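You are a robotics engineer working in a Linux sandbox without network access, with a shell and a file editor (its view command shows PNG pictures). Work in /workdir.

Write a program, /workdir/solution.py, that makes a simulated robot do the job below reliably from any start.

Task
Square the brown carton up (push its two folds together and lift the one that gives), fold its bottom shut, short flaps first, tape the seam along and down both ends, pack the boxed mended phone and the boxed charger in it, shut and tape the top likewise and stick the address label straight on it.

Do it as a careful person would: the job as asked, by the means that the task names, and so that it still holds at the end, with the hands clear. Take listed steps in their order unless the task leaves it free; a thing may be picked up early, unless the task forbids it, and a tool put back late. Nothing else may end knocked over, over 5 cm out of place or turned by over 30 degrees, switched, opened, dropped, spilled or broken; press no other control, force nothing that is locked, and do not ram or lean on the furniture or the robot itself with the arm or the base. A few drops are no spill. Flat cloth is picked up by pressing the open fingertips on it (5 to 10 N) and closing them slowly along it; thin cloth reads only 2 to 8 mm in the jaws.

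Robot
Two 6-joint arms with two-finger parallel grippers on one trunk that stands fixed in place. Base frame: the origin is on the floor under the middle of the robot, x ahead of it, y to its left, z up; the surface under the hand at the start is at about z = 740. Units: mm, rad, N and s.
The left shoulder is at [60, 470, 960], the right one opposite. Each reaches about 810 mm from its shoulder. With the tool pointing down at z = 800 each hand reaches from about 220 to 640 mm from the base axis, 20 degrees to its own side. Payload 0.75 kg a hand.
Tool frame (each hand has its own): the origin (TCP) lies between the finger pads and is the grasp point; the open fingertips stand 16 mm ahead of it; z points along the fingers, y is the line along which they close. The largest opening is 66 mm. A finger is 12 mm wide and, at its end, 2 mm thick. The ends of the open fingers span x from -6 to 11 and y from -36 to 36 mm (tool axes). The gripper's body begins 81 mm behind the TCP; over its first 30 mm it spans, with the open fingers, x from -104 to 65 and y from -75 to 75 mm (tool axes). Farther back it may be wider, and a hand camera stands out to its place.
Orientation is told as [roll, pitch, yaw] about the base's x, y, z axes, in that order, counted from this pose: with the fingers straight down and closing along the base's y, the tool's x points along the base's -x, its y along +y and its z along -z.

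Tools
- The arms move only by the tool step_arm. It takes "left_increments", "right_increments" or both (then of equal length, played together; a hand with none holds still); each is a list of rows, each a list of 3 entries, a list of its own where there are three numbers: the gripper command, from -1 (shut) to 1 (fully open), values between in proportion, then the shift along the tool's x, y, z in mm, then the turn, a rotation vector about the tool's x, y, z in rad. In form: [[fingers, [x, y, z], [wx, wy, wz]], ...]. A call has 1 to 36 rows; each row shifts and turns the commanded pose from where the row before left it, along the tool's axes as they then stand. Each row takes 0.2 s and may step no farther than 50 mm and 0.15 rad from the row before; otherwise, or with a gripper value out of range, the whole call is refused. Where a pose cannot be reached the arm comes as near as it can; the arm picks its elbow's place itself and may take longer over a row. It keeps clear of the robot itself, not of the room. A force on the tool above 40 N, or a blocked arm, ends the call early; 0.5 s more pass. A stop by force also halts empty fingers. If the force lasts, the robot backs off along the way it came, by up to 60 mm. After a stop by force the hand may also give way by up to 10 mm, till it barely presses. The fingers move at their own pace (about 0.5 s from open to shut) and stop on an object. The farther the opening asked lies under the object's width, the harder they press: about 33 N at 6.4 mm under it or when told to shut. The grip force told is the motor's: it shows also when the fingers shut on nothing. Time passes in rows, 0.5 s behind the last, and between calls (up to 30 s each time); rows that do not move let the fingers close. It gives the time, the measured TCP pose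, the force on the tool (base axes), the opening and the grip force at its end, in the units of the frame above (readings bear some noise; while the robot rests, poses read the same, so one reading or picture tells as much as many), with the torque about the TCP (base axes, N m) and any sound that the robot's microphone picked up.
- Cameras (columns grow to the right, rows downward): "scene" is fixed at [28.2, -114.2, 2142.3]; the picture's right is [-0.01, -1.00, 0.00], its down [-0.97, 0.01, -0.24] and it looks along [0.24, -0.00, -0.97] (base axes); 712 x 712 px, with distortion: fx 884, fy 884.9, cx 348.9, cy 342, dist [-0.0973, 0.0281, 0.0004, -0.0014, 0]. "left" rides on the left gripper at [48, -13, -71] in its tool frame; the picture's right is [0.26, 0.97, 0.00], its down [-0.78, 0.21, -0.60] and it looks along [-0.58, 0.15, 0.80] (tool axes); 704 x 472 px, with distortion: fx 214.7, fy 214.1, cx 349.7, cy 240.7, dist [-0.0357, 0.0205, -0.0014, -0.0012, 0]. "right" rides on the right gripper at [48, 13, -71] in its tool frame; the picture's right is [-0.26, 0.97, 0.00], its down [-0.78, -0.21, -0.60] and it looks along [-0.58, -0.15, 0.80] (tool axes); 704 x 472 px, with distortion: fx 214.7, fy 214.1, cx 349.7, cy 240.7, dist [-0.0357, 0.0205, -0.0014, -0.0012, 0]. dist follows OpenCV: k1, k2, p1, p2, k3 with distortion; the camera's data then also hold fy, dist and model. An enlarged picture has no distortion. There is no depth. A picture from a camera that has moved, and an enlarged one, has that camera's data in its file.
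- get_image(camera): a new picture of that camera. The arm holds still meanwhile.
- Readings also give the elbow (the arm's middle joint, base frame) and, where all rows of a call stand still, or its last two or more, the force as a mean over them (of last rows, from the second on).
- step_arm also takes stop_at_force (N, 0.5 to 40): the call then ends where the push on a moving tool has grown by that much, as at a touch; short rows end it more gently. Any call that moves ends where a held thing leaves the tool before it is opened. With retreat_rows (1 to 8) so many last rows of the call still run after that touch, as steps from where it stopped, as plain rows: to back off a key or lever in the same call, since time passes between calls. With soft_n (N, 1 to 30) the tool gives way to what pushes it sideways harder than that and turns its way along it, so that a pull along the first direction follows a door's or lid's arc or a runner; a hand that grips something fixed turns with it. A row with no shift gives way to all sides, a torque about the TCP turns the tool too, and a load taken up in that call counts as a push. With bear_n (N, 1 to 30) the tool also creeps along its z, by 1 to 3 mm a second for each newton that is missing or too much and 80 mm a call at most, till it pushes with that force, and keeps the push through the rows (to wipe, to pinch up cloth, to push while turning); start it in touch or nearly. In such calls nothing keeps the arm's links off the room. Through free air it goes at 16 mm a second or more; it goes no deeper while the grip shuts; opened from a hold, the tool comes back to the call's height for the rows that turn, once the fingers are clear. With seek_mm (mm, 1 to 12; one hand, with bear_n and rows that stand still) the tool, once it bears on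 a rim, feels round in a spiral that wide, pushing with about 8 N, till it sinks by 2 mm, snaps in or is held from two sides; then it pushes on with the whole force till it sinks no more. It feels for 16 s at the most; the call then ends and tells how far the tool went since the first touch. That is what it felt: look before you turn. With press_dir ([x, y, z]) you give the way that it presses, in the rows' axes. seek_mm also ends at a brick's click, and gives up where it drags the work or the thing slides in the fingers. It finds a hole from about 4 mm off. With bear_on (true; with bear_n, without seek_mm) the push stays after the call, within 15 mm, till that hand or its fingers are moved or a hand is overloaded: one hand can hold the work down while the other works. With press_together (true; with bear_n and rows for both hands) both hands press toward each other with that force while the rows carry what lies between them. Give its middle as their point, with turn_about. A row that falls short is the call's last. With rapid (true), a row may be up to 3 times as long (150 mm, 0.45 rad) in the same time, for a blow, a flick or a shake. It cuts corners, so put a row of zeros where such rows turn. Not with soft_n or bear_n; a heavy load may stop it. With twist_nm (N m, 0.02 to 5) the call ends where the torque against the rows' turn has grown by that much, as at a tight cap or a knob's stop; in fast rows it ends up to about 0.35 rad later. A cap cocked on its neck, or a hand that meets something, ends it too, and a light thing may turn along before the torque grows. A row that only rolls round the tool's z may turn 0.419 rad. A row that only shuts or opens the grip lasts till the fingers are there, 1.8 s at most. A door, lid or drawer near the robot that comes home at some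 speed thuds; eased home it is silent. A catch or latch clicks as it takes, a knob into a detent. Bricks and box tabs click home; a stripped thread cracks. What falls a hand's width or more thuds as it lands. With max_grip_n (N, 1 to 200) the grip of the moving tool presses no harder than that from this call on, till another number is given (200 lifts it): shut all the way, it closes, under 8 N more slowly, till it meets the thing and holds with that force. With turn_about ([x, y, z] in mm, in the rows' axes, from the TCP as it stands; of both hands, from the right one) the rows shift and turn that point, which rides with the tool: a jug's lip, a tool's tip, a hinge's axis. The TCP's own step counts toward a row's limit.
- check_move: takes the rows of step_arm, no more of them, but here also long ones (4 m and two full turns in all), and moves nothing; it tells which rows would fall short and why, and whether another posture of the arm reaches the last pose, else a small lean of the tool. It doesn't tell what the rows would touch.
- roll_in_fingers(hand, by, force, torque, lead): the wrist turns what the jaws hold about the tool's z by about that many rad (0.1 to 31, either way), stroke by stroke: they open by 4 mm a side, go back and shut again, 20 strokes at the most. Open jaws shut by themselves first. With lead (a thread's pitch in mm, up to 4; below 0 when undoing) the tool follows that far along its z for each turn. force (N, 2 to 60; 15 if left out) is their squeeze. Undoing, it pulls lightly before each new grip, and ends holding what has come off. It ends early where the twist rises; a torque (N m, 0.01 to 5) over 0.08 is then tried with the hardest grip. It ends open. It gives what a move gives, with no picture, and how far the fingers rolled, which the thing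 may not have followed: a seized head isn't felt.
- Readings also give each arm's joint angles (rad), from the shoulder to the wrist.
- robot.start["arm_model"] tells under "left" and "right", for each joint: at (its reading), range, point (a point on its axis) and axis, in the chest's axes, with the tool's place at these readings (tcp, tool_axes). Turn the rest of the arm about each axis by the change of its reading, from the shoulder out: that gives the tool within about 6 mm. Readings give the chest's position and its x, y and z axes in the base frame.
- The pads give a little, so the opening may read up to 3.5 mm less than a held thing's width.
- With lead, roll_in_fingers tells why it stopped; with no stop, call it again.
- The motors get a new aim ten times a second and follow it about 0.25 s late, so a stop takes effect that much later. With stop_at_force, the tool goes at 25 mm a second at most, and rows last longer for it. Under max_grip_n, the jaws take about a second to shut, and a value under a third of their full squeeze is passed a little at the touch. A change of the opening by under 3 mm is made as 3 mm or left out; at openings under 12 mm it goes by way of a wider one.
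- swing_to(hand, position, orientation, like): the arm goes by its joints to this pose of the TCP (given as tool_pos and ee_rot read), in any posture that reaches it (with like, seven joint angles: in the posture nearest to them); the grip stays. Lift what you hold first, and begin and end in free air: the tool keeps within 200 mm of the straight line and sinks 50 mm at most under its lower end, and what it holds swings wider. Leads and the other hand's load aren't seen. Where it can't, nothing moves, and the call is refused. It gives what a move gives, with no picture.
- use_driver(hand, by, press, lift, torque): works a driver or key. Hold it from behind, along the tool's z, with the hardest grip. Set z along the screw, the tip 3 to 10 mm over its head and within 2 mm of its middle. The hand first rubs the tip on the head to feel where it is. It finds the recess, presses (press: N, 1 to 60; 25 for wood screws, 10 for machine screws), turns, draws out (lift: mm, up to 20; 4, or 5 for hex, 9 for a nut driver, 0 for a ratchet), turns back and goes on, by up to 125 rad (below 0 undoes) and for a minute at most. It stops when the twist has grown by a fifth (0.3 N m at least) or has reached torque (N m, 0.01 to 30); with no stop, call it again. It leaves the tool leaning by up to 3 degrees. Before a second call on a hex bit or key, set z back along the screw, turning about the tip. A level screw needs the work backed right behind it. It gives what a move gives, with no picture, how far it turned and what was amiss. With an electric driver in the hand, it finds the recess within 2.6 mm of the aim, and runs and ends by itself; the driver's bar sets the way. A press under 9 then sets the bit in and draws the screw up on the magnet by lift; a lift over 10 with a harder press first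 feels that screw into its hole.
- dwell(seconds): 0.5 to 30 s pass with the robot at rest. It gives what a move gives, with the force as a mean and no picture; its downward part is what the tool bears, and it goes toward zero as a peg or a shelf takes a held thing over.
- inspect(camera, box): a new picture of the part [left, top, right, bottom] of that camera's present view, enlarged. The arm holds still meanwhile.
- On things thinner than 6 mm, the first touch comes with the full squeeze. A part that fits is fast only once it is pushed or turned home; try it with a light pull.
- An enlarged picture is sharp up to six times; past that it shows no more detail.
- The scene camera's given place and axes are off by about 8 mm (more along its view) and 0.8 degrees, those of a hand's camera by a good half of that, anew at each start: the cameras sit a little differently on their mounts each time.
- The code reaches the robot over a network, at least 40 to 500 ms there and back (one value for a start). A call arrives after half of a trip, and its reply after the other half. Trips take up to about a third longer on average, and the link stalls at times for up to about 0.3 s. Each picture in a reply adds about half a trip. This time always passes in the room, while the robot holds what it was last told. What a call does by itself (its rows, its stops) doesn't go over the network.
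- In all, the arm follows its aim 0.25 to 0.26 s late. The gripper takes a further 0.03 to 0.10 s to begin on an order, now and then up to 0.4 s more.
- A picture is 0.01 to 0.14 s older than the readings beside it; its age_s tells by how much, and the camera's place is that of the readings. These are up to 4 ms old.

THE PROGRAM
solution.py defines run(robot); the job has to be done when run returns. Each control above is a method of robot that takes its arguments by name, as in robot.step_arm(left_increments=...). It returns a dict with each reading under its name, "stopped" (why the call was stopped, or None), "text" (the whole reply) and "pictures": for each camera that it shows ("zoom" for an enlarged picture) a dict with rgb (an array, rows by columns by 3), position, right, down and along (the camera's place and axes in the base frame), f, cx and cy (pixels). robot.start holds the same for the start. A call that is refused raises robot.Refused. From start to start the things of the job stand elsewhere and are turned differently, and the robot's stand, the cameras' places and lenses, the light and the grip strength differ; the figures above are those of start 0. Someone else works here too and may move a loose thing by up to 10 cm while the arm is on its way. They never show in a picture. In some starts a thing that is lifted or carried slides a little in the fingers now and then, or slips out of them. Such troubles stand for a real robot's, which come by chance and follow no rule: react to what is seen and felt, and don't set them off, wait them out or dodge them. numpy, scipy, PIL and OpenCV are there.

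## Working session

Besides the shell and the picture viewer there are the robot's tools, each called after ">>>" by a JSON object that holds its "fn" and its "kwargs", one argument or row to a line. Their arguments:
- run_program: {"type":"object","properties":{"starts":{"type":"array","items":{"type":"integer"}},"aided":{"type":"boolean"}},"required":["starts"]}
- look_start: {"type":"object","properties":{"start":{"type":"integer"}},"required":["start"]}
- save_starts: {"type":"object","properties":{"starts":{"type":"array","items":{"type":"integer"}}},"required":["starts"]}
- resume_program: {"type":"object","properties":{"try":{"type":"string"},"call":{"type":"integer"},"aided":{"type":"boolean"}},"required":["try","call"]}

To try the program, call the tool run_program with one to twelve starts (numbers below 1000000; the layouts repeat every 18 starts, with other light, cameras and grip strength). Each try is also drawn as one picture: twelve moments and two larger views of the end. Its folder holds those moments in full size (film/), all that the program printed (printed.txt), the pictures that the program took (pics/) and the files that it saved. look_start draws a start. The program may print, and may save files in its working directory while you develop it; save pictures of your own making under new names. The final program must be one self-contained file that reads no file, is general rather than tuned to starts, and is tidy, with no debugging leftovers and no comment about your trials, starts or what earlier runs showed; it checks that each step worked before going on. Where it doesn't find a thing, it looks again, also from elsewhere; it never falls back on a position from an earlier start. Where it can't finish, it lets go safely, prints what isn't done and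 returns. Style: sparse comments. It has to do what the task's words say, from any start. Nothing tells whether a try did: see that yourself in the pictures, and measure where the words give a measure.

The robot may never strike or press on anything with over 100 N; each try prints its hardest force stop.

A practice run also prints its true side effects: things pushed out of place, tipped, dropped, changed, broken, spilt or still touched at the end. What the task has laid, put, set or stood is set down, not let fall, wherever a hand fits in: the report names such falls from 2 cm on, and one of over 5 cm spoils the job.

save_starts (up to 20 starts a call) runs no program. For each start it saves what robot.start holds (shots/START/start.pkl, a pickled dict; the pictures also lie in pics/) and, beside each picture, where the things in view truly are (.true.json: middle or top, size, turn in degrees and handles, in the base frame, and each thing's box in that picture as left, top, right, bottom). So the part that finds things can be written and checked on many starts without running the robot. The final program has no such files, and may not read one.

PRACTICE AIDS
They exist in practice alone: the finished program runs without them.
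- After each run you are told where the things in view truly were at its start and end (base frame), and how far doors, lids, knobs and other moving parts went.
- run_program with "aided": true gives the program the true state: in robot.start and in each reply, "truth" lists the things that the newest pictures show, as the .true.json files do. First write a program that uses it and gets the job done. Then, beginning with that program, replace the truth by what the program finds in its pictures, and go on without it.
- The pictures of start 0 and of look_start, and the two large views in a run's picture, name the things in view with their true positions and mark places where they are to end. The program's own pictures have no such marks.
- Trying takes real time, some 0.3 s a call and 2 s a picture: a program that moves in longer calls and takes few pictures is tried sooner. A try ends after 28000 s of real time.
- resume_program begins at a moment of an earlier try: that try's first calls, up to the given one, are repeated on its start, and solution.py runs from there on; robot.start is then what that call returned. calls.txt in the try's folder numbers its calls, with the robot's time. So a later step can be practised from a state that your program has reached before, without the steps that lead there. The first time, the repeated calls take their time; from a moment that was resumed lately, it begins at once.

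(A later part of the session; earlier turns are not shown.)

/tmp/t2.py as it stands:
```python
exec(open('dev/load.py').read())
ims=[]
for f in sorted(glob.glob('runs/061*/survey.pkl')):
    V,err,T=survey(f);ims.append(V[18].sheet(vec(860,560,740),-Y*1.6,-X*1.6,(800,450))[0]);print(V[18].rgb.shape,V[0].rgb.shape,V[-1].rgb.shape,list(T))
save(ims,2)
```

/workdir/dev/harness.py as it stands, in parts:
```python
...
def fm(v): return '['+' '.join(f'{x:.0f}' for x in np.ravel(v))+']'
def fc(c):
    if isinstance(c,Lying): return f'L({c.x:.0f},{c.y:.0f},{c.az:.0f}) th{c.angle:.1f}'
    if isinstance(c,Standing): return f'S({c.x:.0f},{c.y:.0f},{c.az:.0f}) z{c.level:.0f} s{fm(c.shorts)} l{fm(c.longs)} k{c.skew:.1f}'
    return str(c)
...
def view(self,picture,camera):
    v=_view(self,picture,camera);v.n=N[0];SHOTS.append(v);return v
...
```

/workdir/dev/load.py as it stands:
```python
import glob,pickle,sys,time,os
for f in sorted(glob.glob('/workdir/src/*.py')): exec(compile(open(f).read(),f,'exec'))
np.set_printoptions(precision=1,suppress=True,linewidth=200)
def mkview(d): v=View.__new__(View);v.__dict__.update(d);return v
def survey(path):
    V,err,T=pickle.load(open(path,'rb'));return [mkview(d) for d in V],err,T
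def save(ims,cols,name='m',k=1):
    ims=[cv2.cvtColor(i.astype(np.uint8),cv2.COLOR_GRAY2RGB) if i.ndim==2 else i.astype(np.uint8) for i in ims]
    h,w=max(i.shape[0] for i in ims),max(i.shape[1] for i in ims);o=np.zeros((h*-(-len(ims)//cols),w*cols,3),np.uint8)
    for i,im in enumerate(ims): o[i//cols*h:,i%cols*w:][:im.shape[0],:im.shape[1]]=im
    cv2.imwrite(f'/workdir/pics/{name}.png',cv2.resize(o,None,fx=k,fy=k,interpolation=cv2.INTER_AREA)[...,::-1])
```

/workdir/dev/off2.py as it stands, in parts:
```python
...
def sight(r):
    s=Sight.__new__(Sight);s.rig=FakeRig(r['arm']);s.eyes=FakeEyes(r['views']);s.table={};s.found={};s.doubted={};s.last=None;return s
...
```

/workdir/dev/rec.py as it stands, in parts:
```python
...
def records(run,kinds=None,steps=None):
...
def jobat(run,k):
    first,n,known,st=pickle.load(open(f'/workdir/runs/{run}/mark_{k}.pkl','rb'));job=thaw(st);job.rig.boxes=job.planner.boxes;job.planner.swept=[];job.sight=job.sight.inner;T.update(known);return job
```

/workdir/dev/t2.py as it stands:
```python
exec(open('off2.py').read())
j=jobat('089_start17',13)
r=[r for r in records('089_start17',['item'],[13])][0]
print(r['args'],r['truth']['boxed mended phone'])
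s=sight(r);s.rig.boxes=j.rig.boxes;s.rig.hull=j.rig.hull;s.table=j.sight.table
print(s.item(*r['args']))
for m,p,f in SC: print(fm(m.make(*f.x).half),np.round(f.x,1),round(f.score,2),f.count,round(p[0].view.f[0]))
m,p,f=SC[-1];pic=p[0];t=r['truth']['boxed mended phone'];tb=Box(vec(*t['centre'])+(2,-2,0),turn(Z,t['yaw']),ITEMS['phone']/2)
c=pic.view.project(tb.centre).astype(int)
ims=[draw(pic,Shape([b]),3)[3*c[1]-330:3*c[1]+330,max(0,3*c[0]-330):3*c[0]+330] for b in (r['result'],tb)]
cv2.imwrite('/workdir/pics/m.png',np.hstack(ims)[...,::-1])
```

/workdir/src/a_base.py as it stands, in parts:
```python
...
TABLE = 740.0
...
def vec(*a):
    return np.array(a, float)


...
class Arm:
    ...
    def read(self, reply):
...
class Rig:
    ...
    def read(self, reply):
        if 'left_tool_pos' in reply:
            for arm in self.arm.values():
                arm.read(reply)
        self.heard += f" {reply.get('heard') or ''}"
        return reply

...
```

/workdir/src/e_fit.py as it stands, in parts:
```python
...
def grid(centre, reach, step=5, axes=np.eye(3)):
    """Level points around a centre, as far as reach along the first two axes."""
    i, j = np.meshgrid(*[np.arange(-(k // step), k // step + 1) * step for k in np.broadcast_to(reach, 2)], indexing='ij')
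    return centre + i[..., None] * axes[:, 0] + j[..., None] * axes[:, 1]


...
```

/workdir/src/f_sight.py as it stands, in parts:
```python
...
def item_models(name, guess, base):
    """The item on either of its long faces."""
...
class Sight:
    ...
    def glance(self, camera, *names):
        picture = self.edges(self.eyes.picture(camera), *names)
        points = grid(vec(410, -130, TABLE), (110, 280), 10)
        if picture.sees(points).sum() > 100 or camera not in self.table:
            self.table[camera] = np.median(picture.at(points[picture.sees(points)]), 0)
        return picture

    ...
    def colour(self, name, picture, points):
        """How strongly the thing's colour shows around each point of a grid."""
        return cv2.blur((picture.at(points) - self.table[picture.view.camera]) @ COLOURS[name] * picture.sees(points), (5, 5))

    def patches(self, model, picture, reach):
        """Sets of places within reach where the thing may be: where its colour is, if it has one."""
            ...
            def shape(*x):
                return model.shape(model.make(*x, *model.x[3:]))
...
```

```bash
cd /workdir && cat src/c_things.py src/d_plan.py
```

```text
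# ------------------------------------------------------------------ things

CARD, FLAP, FLAT_TOP = 3.6, 75.5, 12.6
HALF_LONG, HALF_WIDE, HALF_HIGH = 110.0, 75.0, 50.5
RIM_UPRIGHT = TABLE + 2 * HALF_HIGH + 1.5
RIM_ON_FLAPS = TABLE + 2 * HALF_HIGH + FLAP
FLOOR = TABLE + 8
ITEMS = {'charger': vec(85, 50, 30), 'phone': vec(140, 45, 50)}
LABEL, LABEL_HEIGHT = vec(115, 76.5), 75.0

# The gun's axes: from the handle's end towards the head, towards the roll, and off the side plate.
ROLLER, ROLL, GRASP = vec(295, -33.5, 0), vec(190, 26, 0), vec(112, 0, 0)
PLATE = np.c_[[(299, -29), (292, -37), (208, -17), (116, -15), (116, 43), (220, 43), (299, -29)], [-28] * 7]
GUN_WEIGHT, GUN_BOXES = 4.3, ('gun', 'roll')
# How it can lie (on its plate, overturned, on edge roll down or up), the height of its roll and a red spot on it.
GUN_RESTS = [(np.eye(3), 29, ROLL), (turn(Y, -4) @ turn(X, 180), 29, X * 65),
             (turn(Y, -20) @ turn(X, -90), 54.5, X * 65), (turn(Y, -7) @ turn(X, 90), 59.5, X * 65)]

Frame = namedtuple('Frame', 'p R')
SQUARE_HOLD = Frame(-DOWN @ GRASP, DOWN)


class Placed:
    """A carton's place on the table: u runs along its long walls, v across them."""

    @property
    def u(self):
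        return heading(self.az)

    @property
    def v(self):
        return heading(self.az + 90)

    def at(self, along, aside=0, up=0):
        return vec(self.x, self.y, self.level + up) + self.u * along + self.v * aside

    def towards(self, goal, t):
        x, y, az = (1 - t) * vec(*self[:3]) + t * vec(*goal[:3])
        return self._replace(x=x, y=y, az=az)

    def off(self, other):
        return max(np.hypot(self.x - other.x, self.y - other.y), 2 * abs(wrap(self.az - other.az, 180)))


class Lying(Placed, namedtuple('Lying', 'x y az angle')):
    """On the long wall whose middle is at x, y; the walls' angle is 2 when flat and 90 when square."""
    level = TABLE

    def facing(self, _):
        return self

    def fold(self, angle):
        c, s = cos_sin(angle)
        return self.at(HALF_LONG + 2 * HALF_WIDE * c, 0, 2 * HALF_WIDE * s)

    def hull(self):
        c, s = np.multiply(cos_sin(self.angle), HALF_WIDE)
        return Box(self.at(c, 0, s + 2), turn(Z, self.az), vec(HALF_LONG + abs(c) + CARD * s / HALF_WIDE, HALF_HIGH + FLAP, s + CARD))


class Standing(Placed, namedtuple('Standing', 'x y az level shorts longs skew', defaults=((0, 0), (0, 0), 0))):
    """On end, with the rim at level; the upper flaps' angles (-u, +u and -v, +v) are 0 upright and 90 shut."""

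    def facing(self, az):
        """The same carton, with u taken the way that lies nearer to az."""
        order = 1 if abs(wrap(self.az - az)) <= 90 else -1
        return self._replace(az=az + wrap(self.az - az, 180), shorts=self.shorts[::order], longs=self.longs[::order])

    def hull(self):
        top = self.level + max(CARD, FLAP * cos_sin(min(self.shorts + self.longs, key=abs))[0] + 2)
        splay = max(0, -FLAP * cos_sin(min(self.longs))[1])
        return flat_box(self.x, self.y, self.az, 2 * (HALF_LONG + CARD), 2 * (HALF_WIDE + CARD + splay), top)


def gun_boxes(gun):
    return {'gun': Box(gun.p + gun.R @ vec(153.5, -15, 0), gun.R, vec(153.5, 31, 29)),
            'roll': Box(gun.p + gun.R @ ROLL, gun.R, vec(48, 53, 29))}


def gun_balls(held=SQUARE_HOLD):
    roll = [(*ROLL + heading(a) * 36 + Z * z, 21) for a in range(0, 360, 45) for z in (-13, 13)]
    head = [(s, t, z, 18) for s, t in ((262, -8), (293, -30)) for z in (-14, 14)]
    balls = np.array([(s, 0, 0, 16) for s in (10, 35, 60, 85)] + roll + head, float)
    return np.c_[held.p + balls[:, :3] @ held.R.T, balls[:, 3]]


def box_balls(held, half):
    radius = half[1:].max()
    return np.array([(*held.p + held.R[:, 0] * s, radius * 1.2) for s in np.linspace(-1, 1, 5) * (half[0] - radius / 2)])


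def feeder_box(label):
    return flat_box(*(label.p + label.R[:, 0] * 26)[:2], azimuth(label.R[:, 0]), 118, 120, TABLE + LABEL_HEIGHT)


def outline(box, spacing=30):
    """Points along a box's edges, as balls without a radius."""
    points = []
    for k in range(3):
        t = np.linspace(-1, 1, int(2 * box.half[k] / spacing) + 2)
        points += [np.roll(np.c_[t, np.full((len(t), 2), corner)], k, 1) for corner in product((-1, 1), repeat=2)]
    points = box.centre + np.vstack(points) * box.half @ box.R.T
    return np.c_[points, np.zeros(len(points))]


# -------------------------------------------------------------- hand poses

def held_pose(origin, axes, held, grip=None, push=ZERO):
    """The hand's pose that gives a held thing this place and these axes."""
    R = axes @ held.R.T
    return Pose(origin - R @ held.p, R, grip, push)


def drag_poses(flat, grasp, height=0, force=0):
    """Both hands' fingertips on the flat carton; grasp tells how the left hand leans and is turned."""
    az, tilt, mount = grasp
    return (tip(flat.at(-80, 0, 9 + height), hand(lean(heading(az), tilt), heading(az), X * mount), -1.0, -Z * force),
            tip(flat.at(170, 0, FLAT_TOP + height), hand(lean(Y, 12), Y, X), -1.0, -Z * force))


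def fold_poses(flat, angle, squeeze, left_lean, right_lean, mount):
    """The left fingertip on the table behind one fold, a right finger's pad against the other."""
    u = flat.u
    R = hand(lean(-u, right_lean), u, flat.v)
    pad = flat.fold(angle) + Z * np.interp(angle, (22, 60), (5, -1)) - u * (0.6 * squeeze - 2)
    return (tip(flat.at(0.4 * squeeze - HALF_LONG - 2), hand(lean(u, left_lean), u, flat.v * mount), -1.0),
            tip(pad + R[:, 1] * 33, R, 1.0))


# Walls' angle, how much closer than the folds the hands are sent, and the hands' leans.
RAISING = [(7, 28, 28, 12), (14, 28, 28, 14), (22, 24, 28, 16), (30, 20, 28, 16), (40, 14, 28, 16),
           (50, 10, 30, 16), (60, 7, 33, 15), (70, 6, 38, 14), (80, 5, 42, 13), (88, 5, 45, 12)]


def top_pose(flat, angle, press, tilt=-20, grip=-0.6):
    """The right fingertips on the upper long wall."""
    R, gap = hand(lean(flat.u, tilt), flat.u, flat.v), 33 * (grip + 1)
    height = 2 * CARD - press + max(0, gap * R[2, 1])
    return tip(flat.fold(angle) - flat.u * 67 + Z * height - R[:, 1] * gap / 2, R, grip)


def clamp_poses(middle, axis, half, gap, back, closing, tilt):
    """Both hands' fingertips against two opposite walls; the left hand pushes along the axis."""
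    c, s = cos_sin(tilt)
    return tuple(tip(middle - d * (half + CARD + gap + 6 * abs(s)), hand(d * c - back[0] * s, closing, back[1]), 0.3)
                 for d in (axis, -axis))


def carrying(pose, keys, hover, leave):
    """A way for both hands, with the carton's hull: hover, close in, clamp, carry, let go and leave."""
    (angle, height, t), (last_angle, last_height, last_t) = keys[0], keys[-1]
    return zip(*[pose(angle, height + rise, t, gap) for rise, gap in (hover, (0, hover[1]), (0, 10))],
               *[pose(*key, -6) for key in keys],
               *[pose(last_angle, last_height + rise, last_t, gap) for rise, gap in ((0, 10), leave)])


def carried(start, goal, t, height):
    x, y = (1 - t) * start[:2] + t * vec(goal.x, goal.y)
    return vec(x, y, TABLE + height)


def standing_way(tube, goal):
    """The tube, clamped by its end walls and tipped so that its bottom comes up."""
    def pose(angle, height, t, gap):
        R = turn(Z, tube.az + t * (goal.az - tube.az)) @ turn(X, -angle)
        middle = carried(tube.at(HALF_WIDE * cos_sin(tube.angle)[0]), goal, t, height)
        back = R @ unit(Z - Y)
        return (clamp_poses(middle + R @ vec(0, -15, 25), R[:, 0], HALF_LONG, gap, (back, back), R @ (Y + Z), 10),
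                Box(middle, R, vec(HALF_LONG + CARD, HALF_HIGH + FLAP, HALF_WIDE + CARD)))
    return carrying(pose, [(0, 78.6, 0), (0, 100, 0), (15, 135, 0.1), (30, 155, 0.3), (45, 165, 0.5), (60, 165, 0.7),
                           (75, 160, 0.9), (90, 140, 1), (90, 126, 1)], (40, 30), (30, 40))


def flipping_way(carton, goal):
    """The carton, clamped by its long walls and rolled over."""
    def pose(angle, height, t, gap):
        R = turn(Z, carton.az + t * (goal.az - carton.az)) @ turn(Y, -angle)
        middle, up = carried(carton.at(0), goal, t, height), R[:, 2]
        return (clamp_poses(middle - up * 5, -R[:, 1], HALF_WIDE, gap, (up, -up), R[:, 0], 12 - 24 * angle / 180),
                Box(middle - up * 36, R, vec(HALF_LONG + CARD, HALF_WIDE + CARD, 90)))
    return carrying(pose, [(0, 126, 0), (0, 150, 0), (0, 195, 0), (15, 200, 0.1), (30, 200, 0.2), (45, 200, 0.3), (90, 190, 0.6),
                           (135, 165, 0.9), (160, 125, 1), (180, 69, 1), (180, 54, 1)], (40, 20), (40, 25))


def shifting_way(carton, goal):
    """The carton, clamped high on two walls and set down elsewhere."""
    def pose(_, height, t, gap):
        now = carton.towards(goal, t)
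        axis, half = (now.u, HALF_LONG) if goal.az < -45 else (-now.v, HALF_WIDE)
        return clamp_poses(now.at(0, 0, height - 20), axis, half, gap, (Z, Z), across(axis), 12), now.hull()
    return carrying(pose, [(0, 0, 0), (0, 12, 0), (0, 12, 1), (0, 0, 1)], (40, 25), (40, 25))


def short_poses(carton, angle, radius=40, off=0):
    c, s = cos_sin(angle)
    tilt = np.interp(angle, [0, 90, 120, 150, 170], [32, 18, 12, 2, 0])
    return tuple(tip(carton.at(0, 20, -CARD) + out * HALF_LONG + (Z * c - out * s) * radius + (out * c + Z * s) * (4 + off),
                     hand(lean(-out, tilt) + carton.v * 0.18, carton.u, carton.v), -1.0) for out in (-carton.u, carton.u))


def long_poses(carton, angle, radius=46, off=0):
    c, s = cos_sin(angle)
    return tuple(tip(carton.at(0) + out * HALF_WIDE + (Z * c - out * s) * radius + (out * c + Z * s) * (5 + off),
                     hand(lean(-out, 42), carton.v, carton.u), -1.0) for out in (carton.v, -carton.v))


def splay_poses(carton, aside, up, tilt):
    return tuple(tip(carton.at(0, 0, up) + out * aside, hand(lean(-out, tilt), carton.u, out), 0.3)
                 for out in (carton.v, -carton.v))


SPLAYING = [(60, 120, 25), (44, 90, 25), (44, 52, 25), (62, 52, 22), (89, 53, 12), (107, 45, 8), (118, 35, 8),
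            (107, 45, 8), (89, 53, 12), (70, 95, 25)]


def swivel_pose(carton, goal, flap, mount, t, height=0, grip=-1.0, along=0):
    """A long flap (0: -v, 1: +v) pinched to drag the carton round to the goal: hand pose and its hull."""
    now = carton.towards(goal, t)
    out = now.v * (2 * flap - 1)
    c, s = cos_sin(carton.longs[flap])
    up = Z * c - out * s
    point = now.at(along) + out * (HALF_WIDE + CARD / 2) + up * (50 + height)
    return tip(point, hand(-up, out, across(out) * mount), grip), now.hull()


def item_grasp(item, way_round, tilt, roll):
    """From above across the item's width: the hand's pose, and the item's place in that hand."""
    axes = turn(Z, azimuth(item.R[:, 0]) + way_round)
    pose = tip(item.centre + axes @ vec(10, 0, item.half[2] - 16), axes @ turn(X, roll) @ hand(lean(X, tilt), Y, X), 1.0)
    return pose, Frame(pose.R.T @ (item.centre - pose.p), pose.R.T @ axes)


def item_pose(centre, axes, held):
    """The hand's pose for a held item; the fingers stay level even if it sits askew between them."""
    return held_pose(centre, axes @ spin(0, -np.arctan(held.R[1, 2] / held.R[1, 1])), held)


def hold_pose(carton, height=0, force=0, aside=False):
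    """Two left fingertips on the long flaps: astride the seam, or beside it to let the roller by."""
    d = heading(carton.az + (-85 if aside else -42))
    point = carton.at(-20, 54, 7 + height) if aside else carton.at(-45, 0, 7 + height)
    return tip(point, hand(lean(d, 45), across(d), Z), 1.0, -(Z + carton.u * 0.15 * aside) * force)


def lift_way(gun, held=SQUARE_HOLD):
    """Rolls the gun up on its head, since it would swing in the fingers if it were lifted flat."""
    way = []
    for roll, pitch, yaw, *shift in [(0, 0, 0), (0, 6, 0), (15, 14, 0), (30, 20, -4), (45, 24, -8), (55, 26, -12), (62, 28, -16),
                                     (65, 30, -20, -20, 10, 35), (80, 50, -25, -70, 60, 100), (90, 75, -25, -110, 130, 170)]:
        axes = gun.R @ turn(Z, yaw) @ turn(Y, pitch) @ turn(X, roll)
        low = 29 * abs(axes[2, 2]) + 12 * norm(axes[2, :2])
        roller = vec(*(gun.p + gun.R @ ROLLER)[:2], TABLE + low) + vec(*shift or ZERO)
        way.append(held_pose(roller - axes @ ROLLER, axes, held))
    return way


def dangle_pose(gun, along, mount, tilt=0, pitch=0, shift=ZERO):
    """The fingers from above on the handle, which turns between them as the gun is raised on its head."""
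    s, (cos, sin) = unit(gun.R[:, 0] * (1, 1, 0)), cos_sin(pitch)
    return Pose(gun.p + gun.R[:, 0] * along + (s * (1 - cos) + Z * sin) * 262 + shift, hand(lean(s, tilt), across(s), s * mount))


def homing_way(gun, home, mount, tilt, detour):
    """The hand stays upright: it lifts the handle until the gun hangs, turns it, and lays it on its plate at home."""
    out = (dangle_pose(gun, 55, mount).p - SHOULDER['right']) * (1, 1, 0)
    inwards = out * min(0, 460 / norm(out) - 1)
    up = [dangle_pose(gun, 55, mount, tilt * (1 - t), 0, (Z * 300 + inwards * t) * t) for t in np.linspace(0, 1, 4)]
    short = max(0, norm((home.p + home.R[:, 0] * 320 - SHOULDER['right'])[:2]) - 470)
    down = [dangle_pose(home, 37, mount * np.sign(gun.R[2, 2]), tilt, pitch, home.R[:, 0] * (pitch / 4 - short * (pitch > 12)) + Z * rise)
            for pitch, tilt, rise in ((90, 0, 35), (90, 14, 25), (78, 14, 0), (60, 6, 0), (45, 0, 0), (30, 0, 0), (15, 0, 0), (10, 0, 0), (0, 0, 0))]
    angle = wrap(azimuth(down[0].R[:, 1]) - azimuth(up[-1].R[:, 1]))
    angle -= 360 * detour * np.sign(angle)
    return up + [Pose(up[-1].p * (1 - t) + down[0].p * t, turn(Z, angle * t) @ up[-1].R) for t in np.arange(1, 6) / 6] + down


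def nudging_way(gun, shifts, tilt, mount):
    """A shut fingertip at these places off the middle of the roll, coming from and leaving upwards."""
    middle = gun.p + gun.R @ ROLL
    out = heading(azimuth(middle - SHOULDER['right']))
    return [tip(middle + shift, hand(lean(out, tilt), out, across(out) * mount), -1.0)
            for shift in [shifts[0] + Z * 70, *shifts, shifts[-1] + Z * 70]]


def roller_pose(carton, held, along, up, tilt, wring=0, push=ZERO, yaw=0):
    """The roller on the seam's line, with the gun hanging in the seam's plane; the hand is wrung on beyond that."""
    s = lean(carton.u, tilt)
    axes = turn(Z, yaw) @ np.c_[s, np.cross(-carton.v, s), -carton.v]
    pose = held_pose(carton.at(along, 0, up) - axes @ ROLLER, axes, held, -1.0, push)
    return pose._replace(R=turn(axes[:, 2], wring) @ pose.R)


TAPING = [(138, -25, 0), (138, -52, 0), (124, -52, 0, -20), (124, 24, 0), (30, 16, 3), (-50, 16, 16), (-108, 17, 22), (-122, 17, 45),
          (-133, 3, 62), (-134, -16, 63), (-124, -48, 56, 15), (-125, -49, 38, 15), (-142, -40, 40), (-150, 40, 40), (-100, 80, 20)]


def label_pose(centre, long_axis, skew, depth, height, pitch, grip=None):
    """The fingers one above the other at the label's free end, and turned by skew against it."""
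    d = turn(Z, skew) @ long_axis
    R = turn(across(long_axis), pitch) @ hand(d, Z, across(d))
    return tip(centre - long_axis * (LABEL[0] / 2 - 15) + d * (depth - 15) + Z * height, R, grip)


def dab_pose(carton, along, aside, height, force=0):
    return tip(carton.at(along, aside, 8 + height), hand(lean(carton.v, 25), carton.u, Z), -0.2, -Z * force)


# ---------------------------------------------------------------- planning

Layout = namedtuple('Layout', 'flat items gun label boxes front clutter')
Spots = namedtuple('Spots', 'flat stood bottom taped flipped pack top')
SPLAYED, SHUT, LABEL_ASIDE, LABEL_SKEWS = (-20, -20), (90, 90), 28, (0, -10, -20)
PLAIN_GRASPS = [(0, 12, 0), (180, 12, 0)]
ALL_GRASPS = [(way_round, tilt, roll) for tilt, roll, way_round in product((12, 25, 38), (0, -12, 12), (0, 180))]
PREFERRED = Spots(Lying(365, -120, -90, 2), Standing(380, -110, -90, RIM_ON_FLAPS), Standing(375, -150, 2, RIM_ON_FLAPS),
                  Standing(375, -150, 2, RIM_ON_FLAPS, SHUT, SHUT), Standing(380, -110, 0, RIM_UPRIGHT),
                  Standing(340, 0, -90, RIM_UPRIGHT, longs=SPLAYED), Standing(385, -150, 1, RIM_UPRIGHT))


def shortfall(value, wanted, unit_):
    return (np.maximum(wanted - value, 0) / unit_) ** 2


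class Planner:
    """Chooses where on the table each stage is done, so that the hands reach it and keep off things."""

    def __init__(self, rig, layout):
        self.arm, self.layout = rig.arm, layout
        self.boxes = dict(layout.boxes, platform=PLATFORM, **gun_boxes(layout.gun))
        self.swept, self.room = [], None

    def way(self, side, way, load=None, skip=(), more=(), room=20):
        """The cost of a hand's way: little room in the joints, or little room to things."""
        arm = self.arm[side]
        q = max(arm.along(way), key=lambda q: joint_margin(q).min())
        balls = arm.balls(q, way[0].grip, load).reshape(-1, 4)
        self.swept.append(balls)
        boxes = [box for name, box in self.boxes.items() if name not in skip] + list(more)
        return shortfall(joint_margin(q).min(), 0.25, 0.08) + shortfall(gaps_to(boxes, balls), room, 8).sum()

    def ways(self, pairs):
        return sum(self.way(side, way) for side, way in zip(SIDES, zip(*pairs)))

    def bodies(self, hulls):
        balls = np.vstack([outline(hull) for hull in hulls])
        self.swept.append(balls)
        return shortfall(gaps_to(self.boxes.values(), balls), 20, 6).sum()

    def rests(self, carton, overhang):
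        near = outline(carton.hull(), 999)[:, 0].min()
        return self.bodies([carton.hull()]) + shortfall(near, self.layout.front - overhang, 8)

    def choose(self, options, cost, liking=0.3):
        """The cheapest option, with a liking for the early ones, and its cost."""
        mark = len(self.swept)
        best = options[np.argmin([cost(option) + liking * k for k, option in enumerate(options)])]
        del self.swept[mark:]
        return best, cost(best)

    def drag_grasp(self, flat, goal):
        return self.choose([(az, tilt, mount) for tilt, az, mount in product((33, 20, 45), (-70, -50, -90, -20, 0), (1, -1))],
                           lambda grasp: self.ways([drag_poses(flat.towards(goal, t), grasp) for t in (0, 0.5, 1)]), 0.05)

    def fold_mount(self, flat):
        return self.choose((1, -1), lambda mount: self.ways([fold_poses(flat, *k, mount) for k in [(2, -20, 28, 12)] + RAISING[3::3]]))

    def swivel_mount(self, side, carton, goal, flap):
        return self.choose((1, -1), lambda mount: self.way(side, [swivel_pose(carton, goal, flap, mount, t, 60 * (t in (0, 1)))[0]
                                                                  for t in np.linspace(0, 1, 5)]))

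    def label_skew(self, carton):
        label, place = self.layout.label, carton.at(0, LABEL_ASIDE, CARD)
        costs = [self.way('left', [label_pose(label.p, label.R[:, 0], skew, *k, 0) for k in ((-30, 50, 30), (15, 0, 15))], skip=['feeder'])
                 + self.way('left', [label_pose(place, carton.u, skew, *k, 24, -0.6) for k in ((15, 70), (15, 5), (-30, 30))])
                 + abs(skew) / 40 for skew in LABEL_SKEWS]
        return LABEL_SKEWS[np.argmin(costs)], min(costs)

    def squaring(self, flat):
        slide = [self.layout.flat.towards(flat, t) for t in (0.5, 1)]
        return (self.fold_mount(flat)[1] + self.rests(flat, 35) + self.bodies([k.hull() for k in slide]) / 4
                + self.way('right', [top_pose(flat, 100, 10, 12, 1), top_pose(flat, 100, 10, 12), top_pose(flat, 131, 8)]))

    def standing(self, flat, stood):
        poses, hulls = standing_way(flat._replace(angle=90), stood)
        return self.ways(poses) + self.bodies(hulls[3:-2:2])

    def shorts(self, carton):
        return self.ways([short_poses(carton, *k) for k in ((0, 60, 35), (0, -12, 20), (90,), (170,))]) + self.rests(carton, 10)

    def swivel(self, side, carton, goal, flap):
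        hulls = [swivel_pose(carton, goal, flap, 1, t)[1] for t in np.linspace(0, 1, 7)[1:-1]]
        near = min(outline(hull, 999)[:, 0].min() for hull in hulls)
        return self.swivel_mount(side, carton, goal, flap)[1] + self.bodies(hulls) + shortfall(near, self.layout.front - 40, 8)

    def sealing(self, carton):
        way = [roller_pose(carton, SQUARE_HOLD, *k, yaw=-1) for k in TAPING]
        stretch = max(norm((pose.p - SHOULDER['right'])[:2]) for pose in way)
        return (self.ways([long_poses(carton, *k) for k in ((-20, 55, 45), (0, -12, 20), (90,))]) + self.rests(carton, 30)
                + self.way('left', [hold_pose(carton, 58), hold_pose(carton), hold_pose(carton, aside=True)])
                + self.way('right', way, gun_balls(), skip=GUN_BOXES) + shortfall(-stretch, -585, 7))

    def flipping(self, taped, flipped):
        poses, hulls = flipping_way(taped, flipped)
        return (self.ways(poses) + self.bodies(hulls[3:-2:2]) + self.rests(flipped._replace(longs=SPLAYED), 10)
                + self.ways([splay_poses(flipped, *k) for k in SPLAYING[::3]]))

    def packing(self, carton):
        way = [item_grasp(Box(carton.at(*k), turn(Z, carton.az + 90), ITEMS['phone'] / 2), *PLAIN_GRASPS[0])[0]
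               for k in ((-18, 0, 115), (38, 0, -70))]
        return (self.shorts(carton) + self.way('left', way, skip=ITEMS)
                + sum(self.grasp(name, self.boxes[name], [carton.hull()])[1] for name in ITEMS if name in self.boxes))

    def labelling(self, carton):
        return self.sealing(carton) + self.label_skew(carton)[1] + self.way('right', [dab_pose(carton, a, LABEL_ASIDE, 40) for a in (-40, 40)])

    def packed(self, stage):
        """A stage's cost when the items no longer lie on the table."""
        def cost(*spots):
            boxes, self.boxes = self.boxes, {name: box for name, box in self.boxes.items() if name not in ITEMS}
            total, self.boxes = stage(*spots), boxes
            return total
        return cost

    def stages(self):
        """Each stage's cost, with the spots that it depends on."""
        return [(self.squaring, 0), (self.standing, 0, 1), (self.shorts, 1), (lambda a, b: self.swivel('right', a, b, 0), 1, 2),
                (self.sealing, 2), (lambda a, b: a.off(b) / 20, 2, 3), (self.flipping, 3, 4),
                (lambda a, b: self.swivel('left', a._replace(longs=SPLAYED), b.facing(90), 1), 4, 5),
                (self.packing, 5), (self.packed(lambda a, b: self.swivel('left', a.facing(90), b, 1)), 5, 6),
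                (self.packed(self.labelling), 6)]

    def improve(self, spots, steps, span):
        spots, known = list(spots), {}

        def cost(k, spot):
            trial = spots[:k] + [spot] + spots[k + 1:]
            total = (spot.off(PREFERRED[k]) / 100) ** 2 + ((spot.az - PREFERRED[k].az) / 15) ** 2
            for i, (stage, *needs) in enumerate(self.stages()):
                if k in needs:
                    key = (i, *[trial[n] for n in needs])
                    if key not in known:
                        known[key] = stage(*key[1:])
                    total += known[key]
            self.swept.clear()
            return total

        for step, k in product(steps, range(len(spots))):
            spot, offsets = spots[k], np.arange(-span, span + 1) * step
            spot = min([spot._replace(x=spot.x + dx, y=spot.y + dy) for dx in (0, step, -step) for dy in offsets], key=lambda s: cost(k, s))
            spots[k] = min([spot._replace(az=spot.az + d) for d in (0, 2.5, -2.5)], key=lambda s: cost(k, s))
        return Spots(*spots)

    def grasp(self, name, item, more, options=PLAIN_GRASPS):
        def cost(option):
            pose = item_grasp(item, *option)[0]
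            return (self.way('left', [moved(pose, Z * 70), pose], skip=[name], more=more, room=10)
                    + 0.5 * (1 + pose.R[:, 0] @ heading(-20)))
        return self.choose(options, cost)

    def parking(self, name, item, carton):
        """Where an item is out of the work's way; where it lies, if that will do."""
        others = [box for other, box in self.boxes.items() if other != name]
        if gaps_to([item], self.room)[0] > 12 and self.grasp(name, item, [carton.hull()])[1] < 3:
            return item
        best = np.inf, None
        places = [item._replace(centre=vec(x, y, item.centre[2]), R=turn(Z, az))
                  for x, y, az in product(range(210, 560, 15), range(60, 480, 15), (0, -30, -60, -90, 30, 60))]
        for place in sorted(places, key=lambda place: norm(place.centre - item.centre)):
            cost = norm(place.centre - item.centre) / 100
            if cost > best[0]:
                break
            needs = [place._replace(half=half) for half in (place.half + 7, vec(25, 50, place.half[2]))]
            if gaps_to(needs, self.layout.clutter).min() > 2:
                cost += shortfall(gaps_to(others, np.vstack([outline(box, 15) for box in needs])), 15, 6).sum()
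                if cost < best[0]:
                    cost += shortfall(gaps_to([place], self.room)[0], 20, 12)
                if cost < best[0]:
                    best = min(best, (cost + self.grasp(name, place, [carton.hull()])[1], place), key=lambda k: k[0])
        if best[1] is None:
            raise Failed(f'no room to set the {name} aside')
        return best[1]

    def gun_way(self, way, hull, load=None):
        strain = max(self.arm['right'].strain(q).max() for q in self.arm['right'].along(way))
        return self.way('right', way, load, GUN_BOXES, [hull], 10) + shortfall(-strain, -12, 0.3)

    def gun_room(self, balls, hull):
        return shortfall(gaps_to([hull] + [box for name, box in self.boxes.items() if name not in GUN_BOXES], balls), 0, 8).sum()

    def liftable(self, gun, hull):
        costs = [self.gun_way(lift_way(place), hull, gun_balls()) for place in (gun, self.layout.gun)]
        return gun.R[2, 2] > 0.5 and costs[0] < costs[1] + 3

    def homing(self, gun, hull):
        def cost(way):
            hanging = np.array([(*pose.p - Z * down, radius) for pose in way[3:10] for down, radius in ((150, 75), (240, 40))])
            return self.gun_way(way, hull) + self.gun_room(hanging, hull) / 3
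        return self.choose([homing_way(gun, self.layout.gun, mount, tilt, detour)
                            for tilt, detour, mount in product((0, 20, -20), (0, 1), (1, -1))], cost, 0.1)

    def nudging(self, gun, shifts, hull):
        return self.choose([nudging_way(gun, shifts, *k) for k in product((15, 25, 38), (1, -1))], lambda way: self.gun_way(way, hull))

    def tipping(self, gun, hull):
        """A fingertip's way that tips the gun off its edge, onto its plate if there is room for that."""
        def way(side):
            return self.nudging(gun, [side * 58 + Z * 28, Z * 25 - side * 18], hull)

        def cost(side):
            return way(side)[1] + self.gun_room(gun_balls(gun) * (1, 1, 0, 1) + (*Z * (TABLE + 29) - side * 75, 0), hull)
        return way(self.choose([gun.R[:, 2], -gun.R[:, 2]], cost)[0])[0]

    def dragging(self, gun, hull):
        """A fingertip's way that drags the gun to where its handle can be taken."""
        def way(shift):
            return self.nudging(gun, [Z * 34, Z * 28, Z * 28 + shift], hull)

        def cost(shift):
            swept = np.vstack([gun_balls(gun._replace(p=gun.p + shift * t)) for t in (0.33, 0.67, 1)])
            return way(shift)[1] + self.gun_room(swept, hull) + self.homing(gun._replace(p=gun.p + shift), hull)[1]
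        return way(self.choose([heading(az) * far for far in (80, 160, 240, 320) for az in range(0, 360, 30)], cost, 0.03)[0])[0]

    def arrange(self):
        """The carton's spots, and the items' places meanwhile."""
        spots = self.improve(self.improve(PREFERRED, (40, 40), 4), (20, 20, 10), 1)
        for stage, *needs in self.stages()[:9]:
            stage(*[spots[n] for n in needs])
        room = np.vstack(self.swept)
        self.room = room[room[:, 2] - room[:, 3] < TABLE + 80]
        for name in ('phone', 'charger'):
            self.boxes[name] = self.parking(name, self.layout.items[name], spots.pack)
        spots = self.improve(spots, (10, 10, 10), 1)
        return spots, {name: self.boxes.pop(name) for name in ITEMS}
```

```bash
cd /workdir && cat dev/rec.py; cd dev; time python3 t2.py
```

```text
exec(open('/workdir/dev/load.py').read())
OFFLINE=True;_k=(Rig.call,Rig.play,Eyes.view,run)
exec(open('/workdir/dev/harness.py').read())
Rig.call,Rig.play,Eyes.view,run=_k
def records(run,kinds=None,steps=None):
    d=glob.glob(f'/workdir/runs/{run}')[0];out=[]
    import json
    files=[(int(os.path.basename(f).split('_')[0]),f[:-4]+'png',json.load(open(f))) for f in glob.glob(d+'/pics/*.json') if 'true' not in f];files.sort(key=lambda k:k[0]);last=[0]
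    def find(v):
        c=[(n,f) for n,f,j in files if n>last[0] and norm(vec(*j['position'])-v.told[0])<.06 and abs(j['f']-v.f[0])<.06 and abs(j['cx']-.5-v.middle[0])<.06 and abs(j['cy']-.5-v.middle[1])<.06]
        last[0]=c[0][0];return c[0][1]
    for i,f in enumerate(pickle.load(open(d+'/record.pkl','rb'))):
        r=thaw(f);r['i']=i;r['run']=os.path.basename(d)
        for v in r['views']: v.path=find(v)
        if kinds and f[0]['kind'] not in kinds or steps is not None and f[0]['step'] not in steps: continue
        for v in r['views']: v.rgb=cv2.imread(v.path)[...,::-1].copy()
        out.append(r)
    return out
RUNS=['064_start1','064_start7']+[f'065_start{k}' for k in (0,2,4,5,6,8,10)]
def draw(pic,shape,k=1,col=(0,255,255),im=None,length=12):
    if im is None: im=cv2.resize(pic.view.rgb,None,fx=k,fy=k,interpolation=cv2.INTER_CUBIC)
    i,t=pic.pieces(shape,length)
    for p in pic.view.project(on_lines(segments(shape),i,t[:,2:7:4])): cv2.line(im,*[tuple(((q+.5)*k*16-8).astype(int)) for q in p],col,1,cv2.LINE_AA,4)
    return im
def model(c):
    if isinstance(c,Lying): return lying_shape,list(c),(6,6,2,4)
    return (lambda *x:standing_shape(c.level,*x)),[c.x,c.y,c.az,c.skew,*c.shorts,*c.longs],(6,6,2,2,6,6,6,6)
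def jobat(run,k):
    first,n,known,st=pickle.load(open(f'/workdir/runs/{run}/mark_{k}.pkl','rb'));job=thaw(st);job.rig.boxes=job.planner.boxes;job.planner.swept=[];job.sight=job.sight.inner;T.update(known);return job
('phone', Box(centre=array([269.6, 212. , 765. ]), R=array([[ 1.,  0.,  0.],
       [-0.,  1.,  0.],
       [ 0.,  0.,  1.]]), half=array([70. , 22.5, 25. ]))) {'name': 'boxed mended phone', 'centre': [271.0, 178.0, 765.0], 'size': [140.0, 45.0, 50.0], 'yaw': -8.0, 'tilt': 0, 'foot_top_z': [740.0, 790.0]}
Box(centre=array([265.5, 188.1, 762.5]), R=array([[ 1.,  0.,  0.],
       [-0.,  1.,  0.],
       [ 0.,  0.,  1.]]), half=array([70. , 25. , 22.5]))
[70 22 25] [266.1 212.7  -0.2] 0.24 55 1527
[70 22 25] [273.9 193.3  -0.5] 0.44 42 571
[70 22 25] [569.9 552.2  42.1] 0.28 12 571
[70 22 25] [559.4 561.7  53.5] 0.23 12 571
[70 22 25] [535.1 578.   65.6] 0.22 12 571
[70 22 25] [572.  545.5  29.9] 0.23 12 571
[70 25 22] [273.7 192.8   0.2] 0.52 36 571
[70 25 22] [572.7 550.6  35.6] 0.27 12 571
[70 25 22] [580.5 577.3  17.7] 0.29 12 571
[70 25 22] [519.5 586.6  77.6] 0.21 12 571
[70 25 22] [566.2 563.8  47.7] 0.17 12 571
[70 25 22] [265.5 188.1  -0.3] 0.47 43 1521
[70 22 25] [274.7 192.5  -0.5] 0.39 50 1521
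[70 25 22] [580.5 577.3  17.7] 0 0 1521
real	0m1.364s
user	0m1.347s
sys	0m0.109s
```

```bash
cd /workdir/dev && cat > t3.py <<'EOF'
exec(open('off2.py').read())
j=jobat('089_start17',13)
r=[r for r in records('089_start17',['item'],[13])][0]
s=sight(r);s.rig.boxes=j.rig.boxes;s.rig.hull=j.rig.hull;s.table=j.sight.table
print(j.rig.hull, fc(j.carton))
models=item_models('phone',r['args'][1],TABLE)
pic=s.glance('scene','phone');m=models[0]
points=grid(vec(*m.x[:2],m.level),(350,600));col=s.colour('phone',pic,points)
print(col.max(),points[np.unravel_index(col.argmax(),col.shape)])
for p in s.patches(m,pic,(350,600)): print(len(p),fm(p.mean(0)))
im=cv2.resize(np.clip(col*100,0,255).astype(np.uint8)[::-1,::-1],None,fx=3,fy=3,interpolation=cv2.INTER_NEAREST)
v=pic.view.rgb
H=max(im.shape[0],v.shape[0]);pad=lambda a:np.pad(a,((0,H-a.shape[0]),(0,0),(0,0)))
cv2.imwrite('/workdir/pics/m.png',np.hstack([pad(v[...,::-1]),pad(np.dstack([im]*3))]))
EOF
python3 t3.py
```

```text
Box(centre=array([342.2,  -1.1, 830. ]), R=array([[-0.,  1.,  0.],
       [-1., -0.,  0.],
       [ 0.,  0.,  1.]]), half=array([113.6, 106.1,  90. ])) S(342,-1,-92) z842 s[1 -0] l[-17 -21] k-2.5
2.806088240146637 [544.6 562.  790. ]
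155 [544 566 790]
```

View /workdir/pics/m.png

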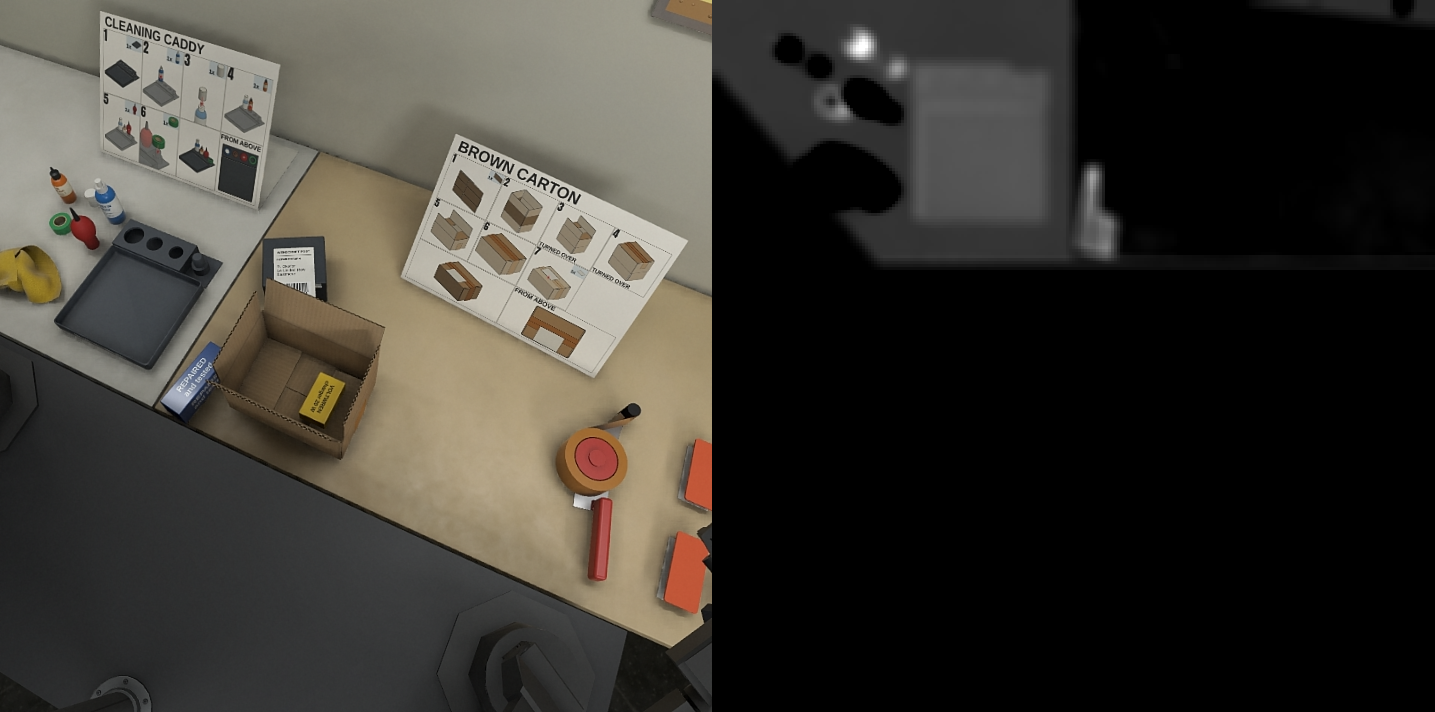

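```bash
cd /workdir && sed -n 95,171p src/b_cal.py; cat dev/sub.py
```

```text
                continue
            likeness = found[i][1] @ found[j][1].T
            best = likeness.argmax(1)
            second, first = np.sqrt(np.maximum(2 - 2 * np.sort(likeness, 1)[:, -2:], 0)).T
            rays = found[i][0], found[j][0][best]
            miss, t1, t2, sine = meet(views[i].c, rays[0] @ views[i].R.T, views[j].c, rays[1] @ views[j].R.T)
            height = views[i].c[2] + t1 * (rays[0] @ views[i].R[2])
            good = np.flatnonzero((first < 0.8 * second) & (first < 0.5) & (likeness.argmax(0)[best] == np.arange(len(best)))
                                  & (abs(miss) < 70) & (t1 > 90) & (t2 > 90) & (abs(height - 875) < 275) & (sine > 0.15))
            if len(good) >= 4:
                out += [(i, j, *rays[0][k], *rays[1][k]) for k in good[np.argsort(first[good])][:60]]
    return np.array(out).reshape(-1, 8)


def calibrate(views):
    """The errors of joints and cameras that make the views agree, and how many matches bear them out."""
    pairs = matches(views)
    first, second = pairs[:, :2].T.astype(int)
    focal = vec(*[min(view.f[0], 2000) for view in views])

    def misses(x):
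        c, R = map(np.array, zip(*[view.corrected(x) for view in views]))
        miss, t1, t2, _ = meet(c[first], np.einsum('nij,nj->ni', R[first], pairs[:, 2:5]),
                               c[second], np.einsum('nij,nj->ni', R[second], pairs[:, 5:]))
        return miss, np.sqrt((t1 / focal[first]) ** 2 + (t2 / focal[second]) ** 2 + 1)

    x = np.zeros(len(SPREAD))
    for scale in (12, 6, 3, 1.5, 1, 0.6, 0.4, 0.4, 0.4):
        miss, noise = misses(x)
        weight = 1 / (1 + (miss / noise / scale) ** 2) / noise / max(scale, 1)
        J = np.array([(misses(x + dx)[0] - miss) * weight / 0.01 for dx in np.diag(SPREAD * 0.01)]).T
        x = x - SPREAD * np.linalg.solve(J.T @ J + np.eye(len(x)), J.T @ (miss * weight) + x / SPREAD)
    miss, noise = misses(x)
    return x, (abs(miss) < noise).sum()


class Eyes:
    """Takes pictures, with the cameras' places put right."""

    def __init__(self, rig):
        self.rig = rig
        self.errors = np.zeros(len(SPREAD))
        self.whole = View(rig.robot.start['pictures']['scene'], 'scene')

    def view(self, picture, camera):
        view = View(picture, camera, self.rig.arm[camera].q if camera in SIDES else None)
        view.c, view.R = view.corrected(self.errors)
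        return view

    def picture(self, camera):
        return self.view(self.rig.call('get_image', camera=camera)['pictures'][camera], camera)

    def zoom(self, centre, half, whole=None):
        """An enlarged part of the scene camera's view, or of the given one."""
        whole = whole if whole and whole.camera in SIDES else self.whole
        reach = min(half * whole.f[0] / norm(centre - whole.c), whole.size.min() / 2 - 1)
        middle = np.clip(whole.project(centre), reach, whole.size - reach)
        box = [int(k) for k in np.r_[middle - reach, middle + reach]]
        return self.view(self.rig.call('inspect', camera=whole.camera, box=box)['pictures']['zoom'], whole.camera)

    def calibrate(self):
        rig = self.rig
        rig.glide(PARK)
        views = [self.zoom(vec(480, 80, 780), 330), self.zoom(vec(520, -340, 780), 330)]
        for goals in zip(*VIEWS.values()):
            rig.glide({side: vec(*q) for side, q in zip(SIDES, goals)})
            views += [self.picture(side) for side in SIDES]
        rig.glide(PARK)
        self.errors, support = calibrate(views)
        if support < 300:
            raise Failed('the cameras could not be calibrated')
        for side, arm in rig.arm.items():
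            arm.offsets, arm.shift = np.split(self.errors[UNKNOWNS[side]][6:], [6])
            rig.swing(side, PARK[side])
        for view in views + [self.whole]:
            view.c, view.R = view.corrected(self.errors)
        return views
import glob
def sub(a,b,all=False):
    hits=[f for f in glob.glob('/workdir/src/*.py')+['/workdir/dev/harness.py'] if a in open(f).read()]
    assert len(hits)==1 or all and hits,(hits,a)
    for f in hits:
        s=open(f).read();assert all or s.count(a)==1,(s.count(a),a);open(f,'w').write(s.replace(a,b))
```

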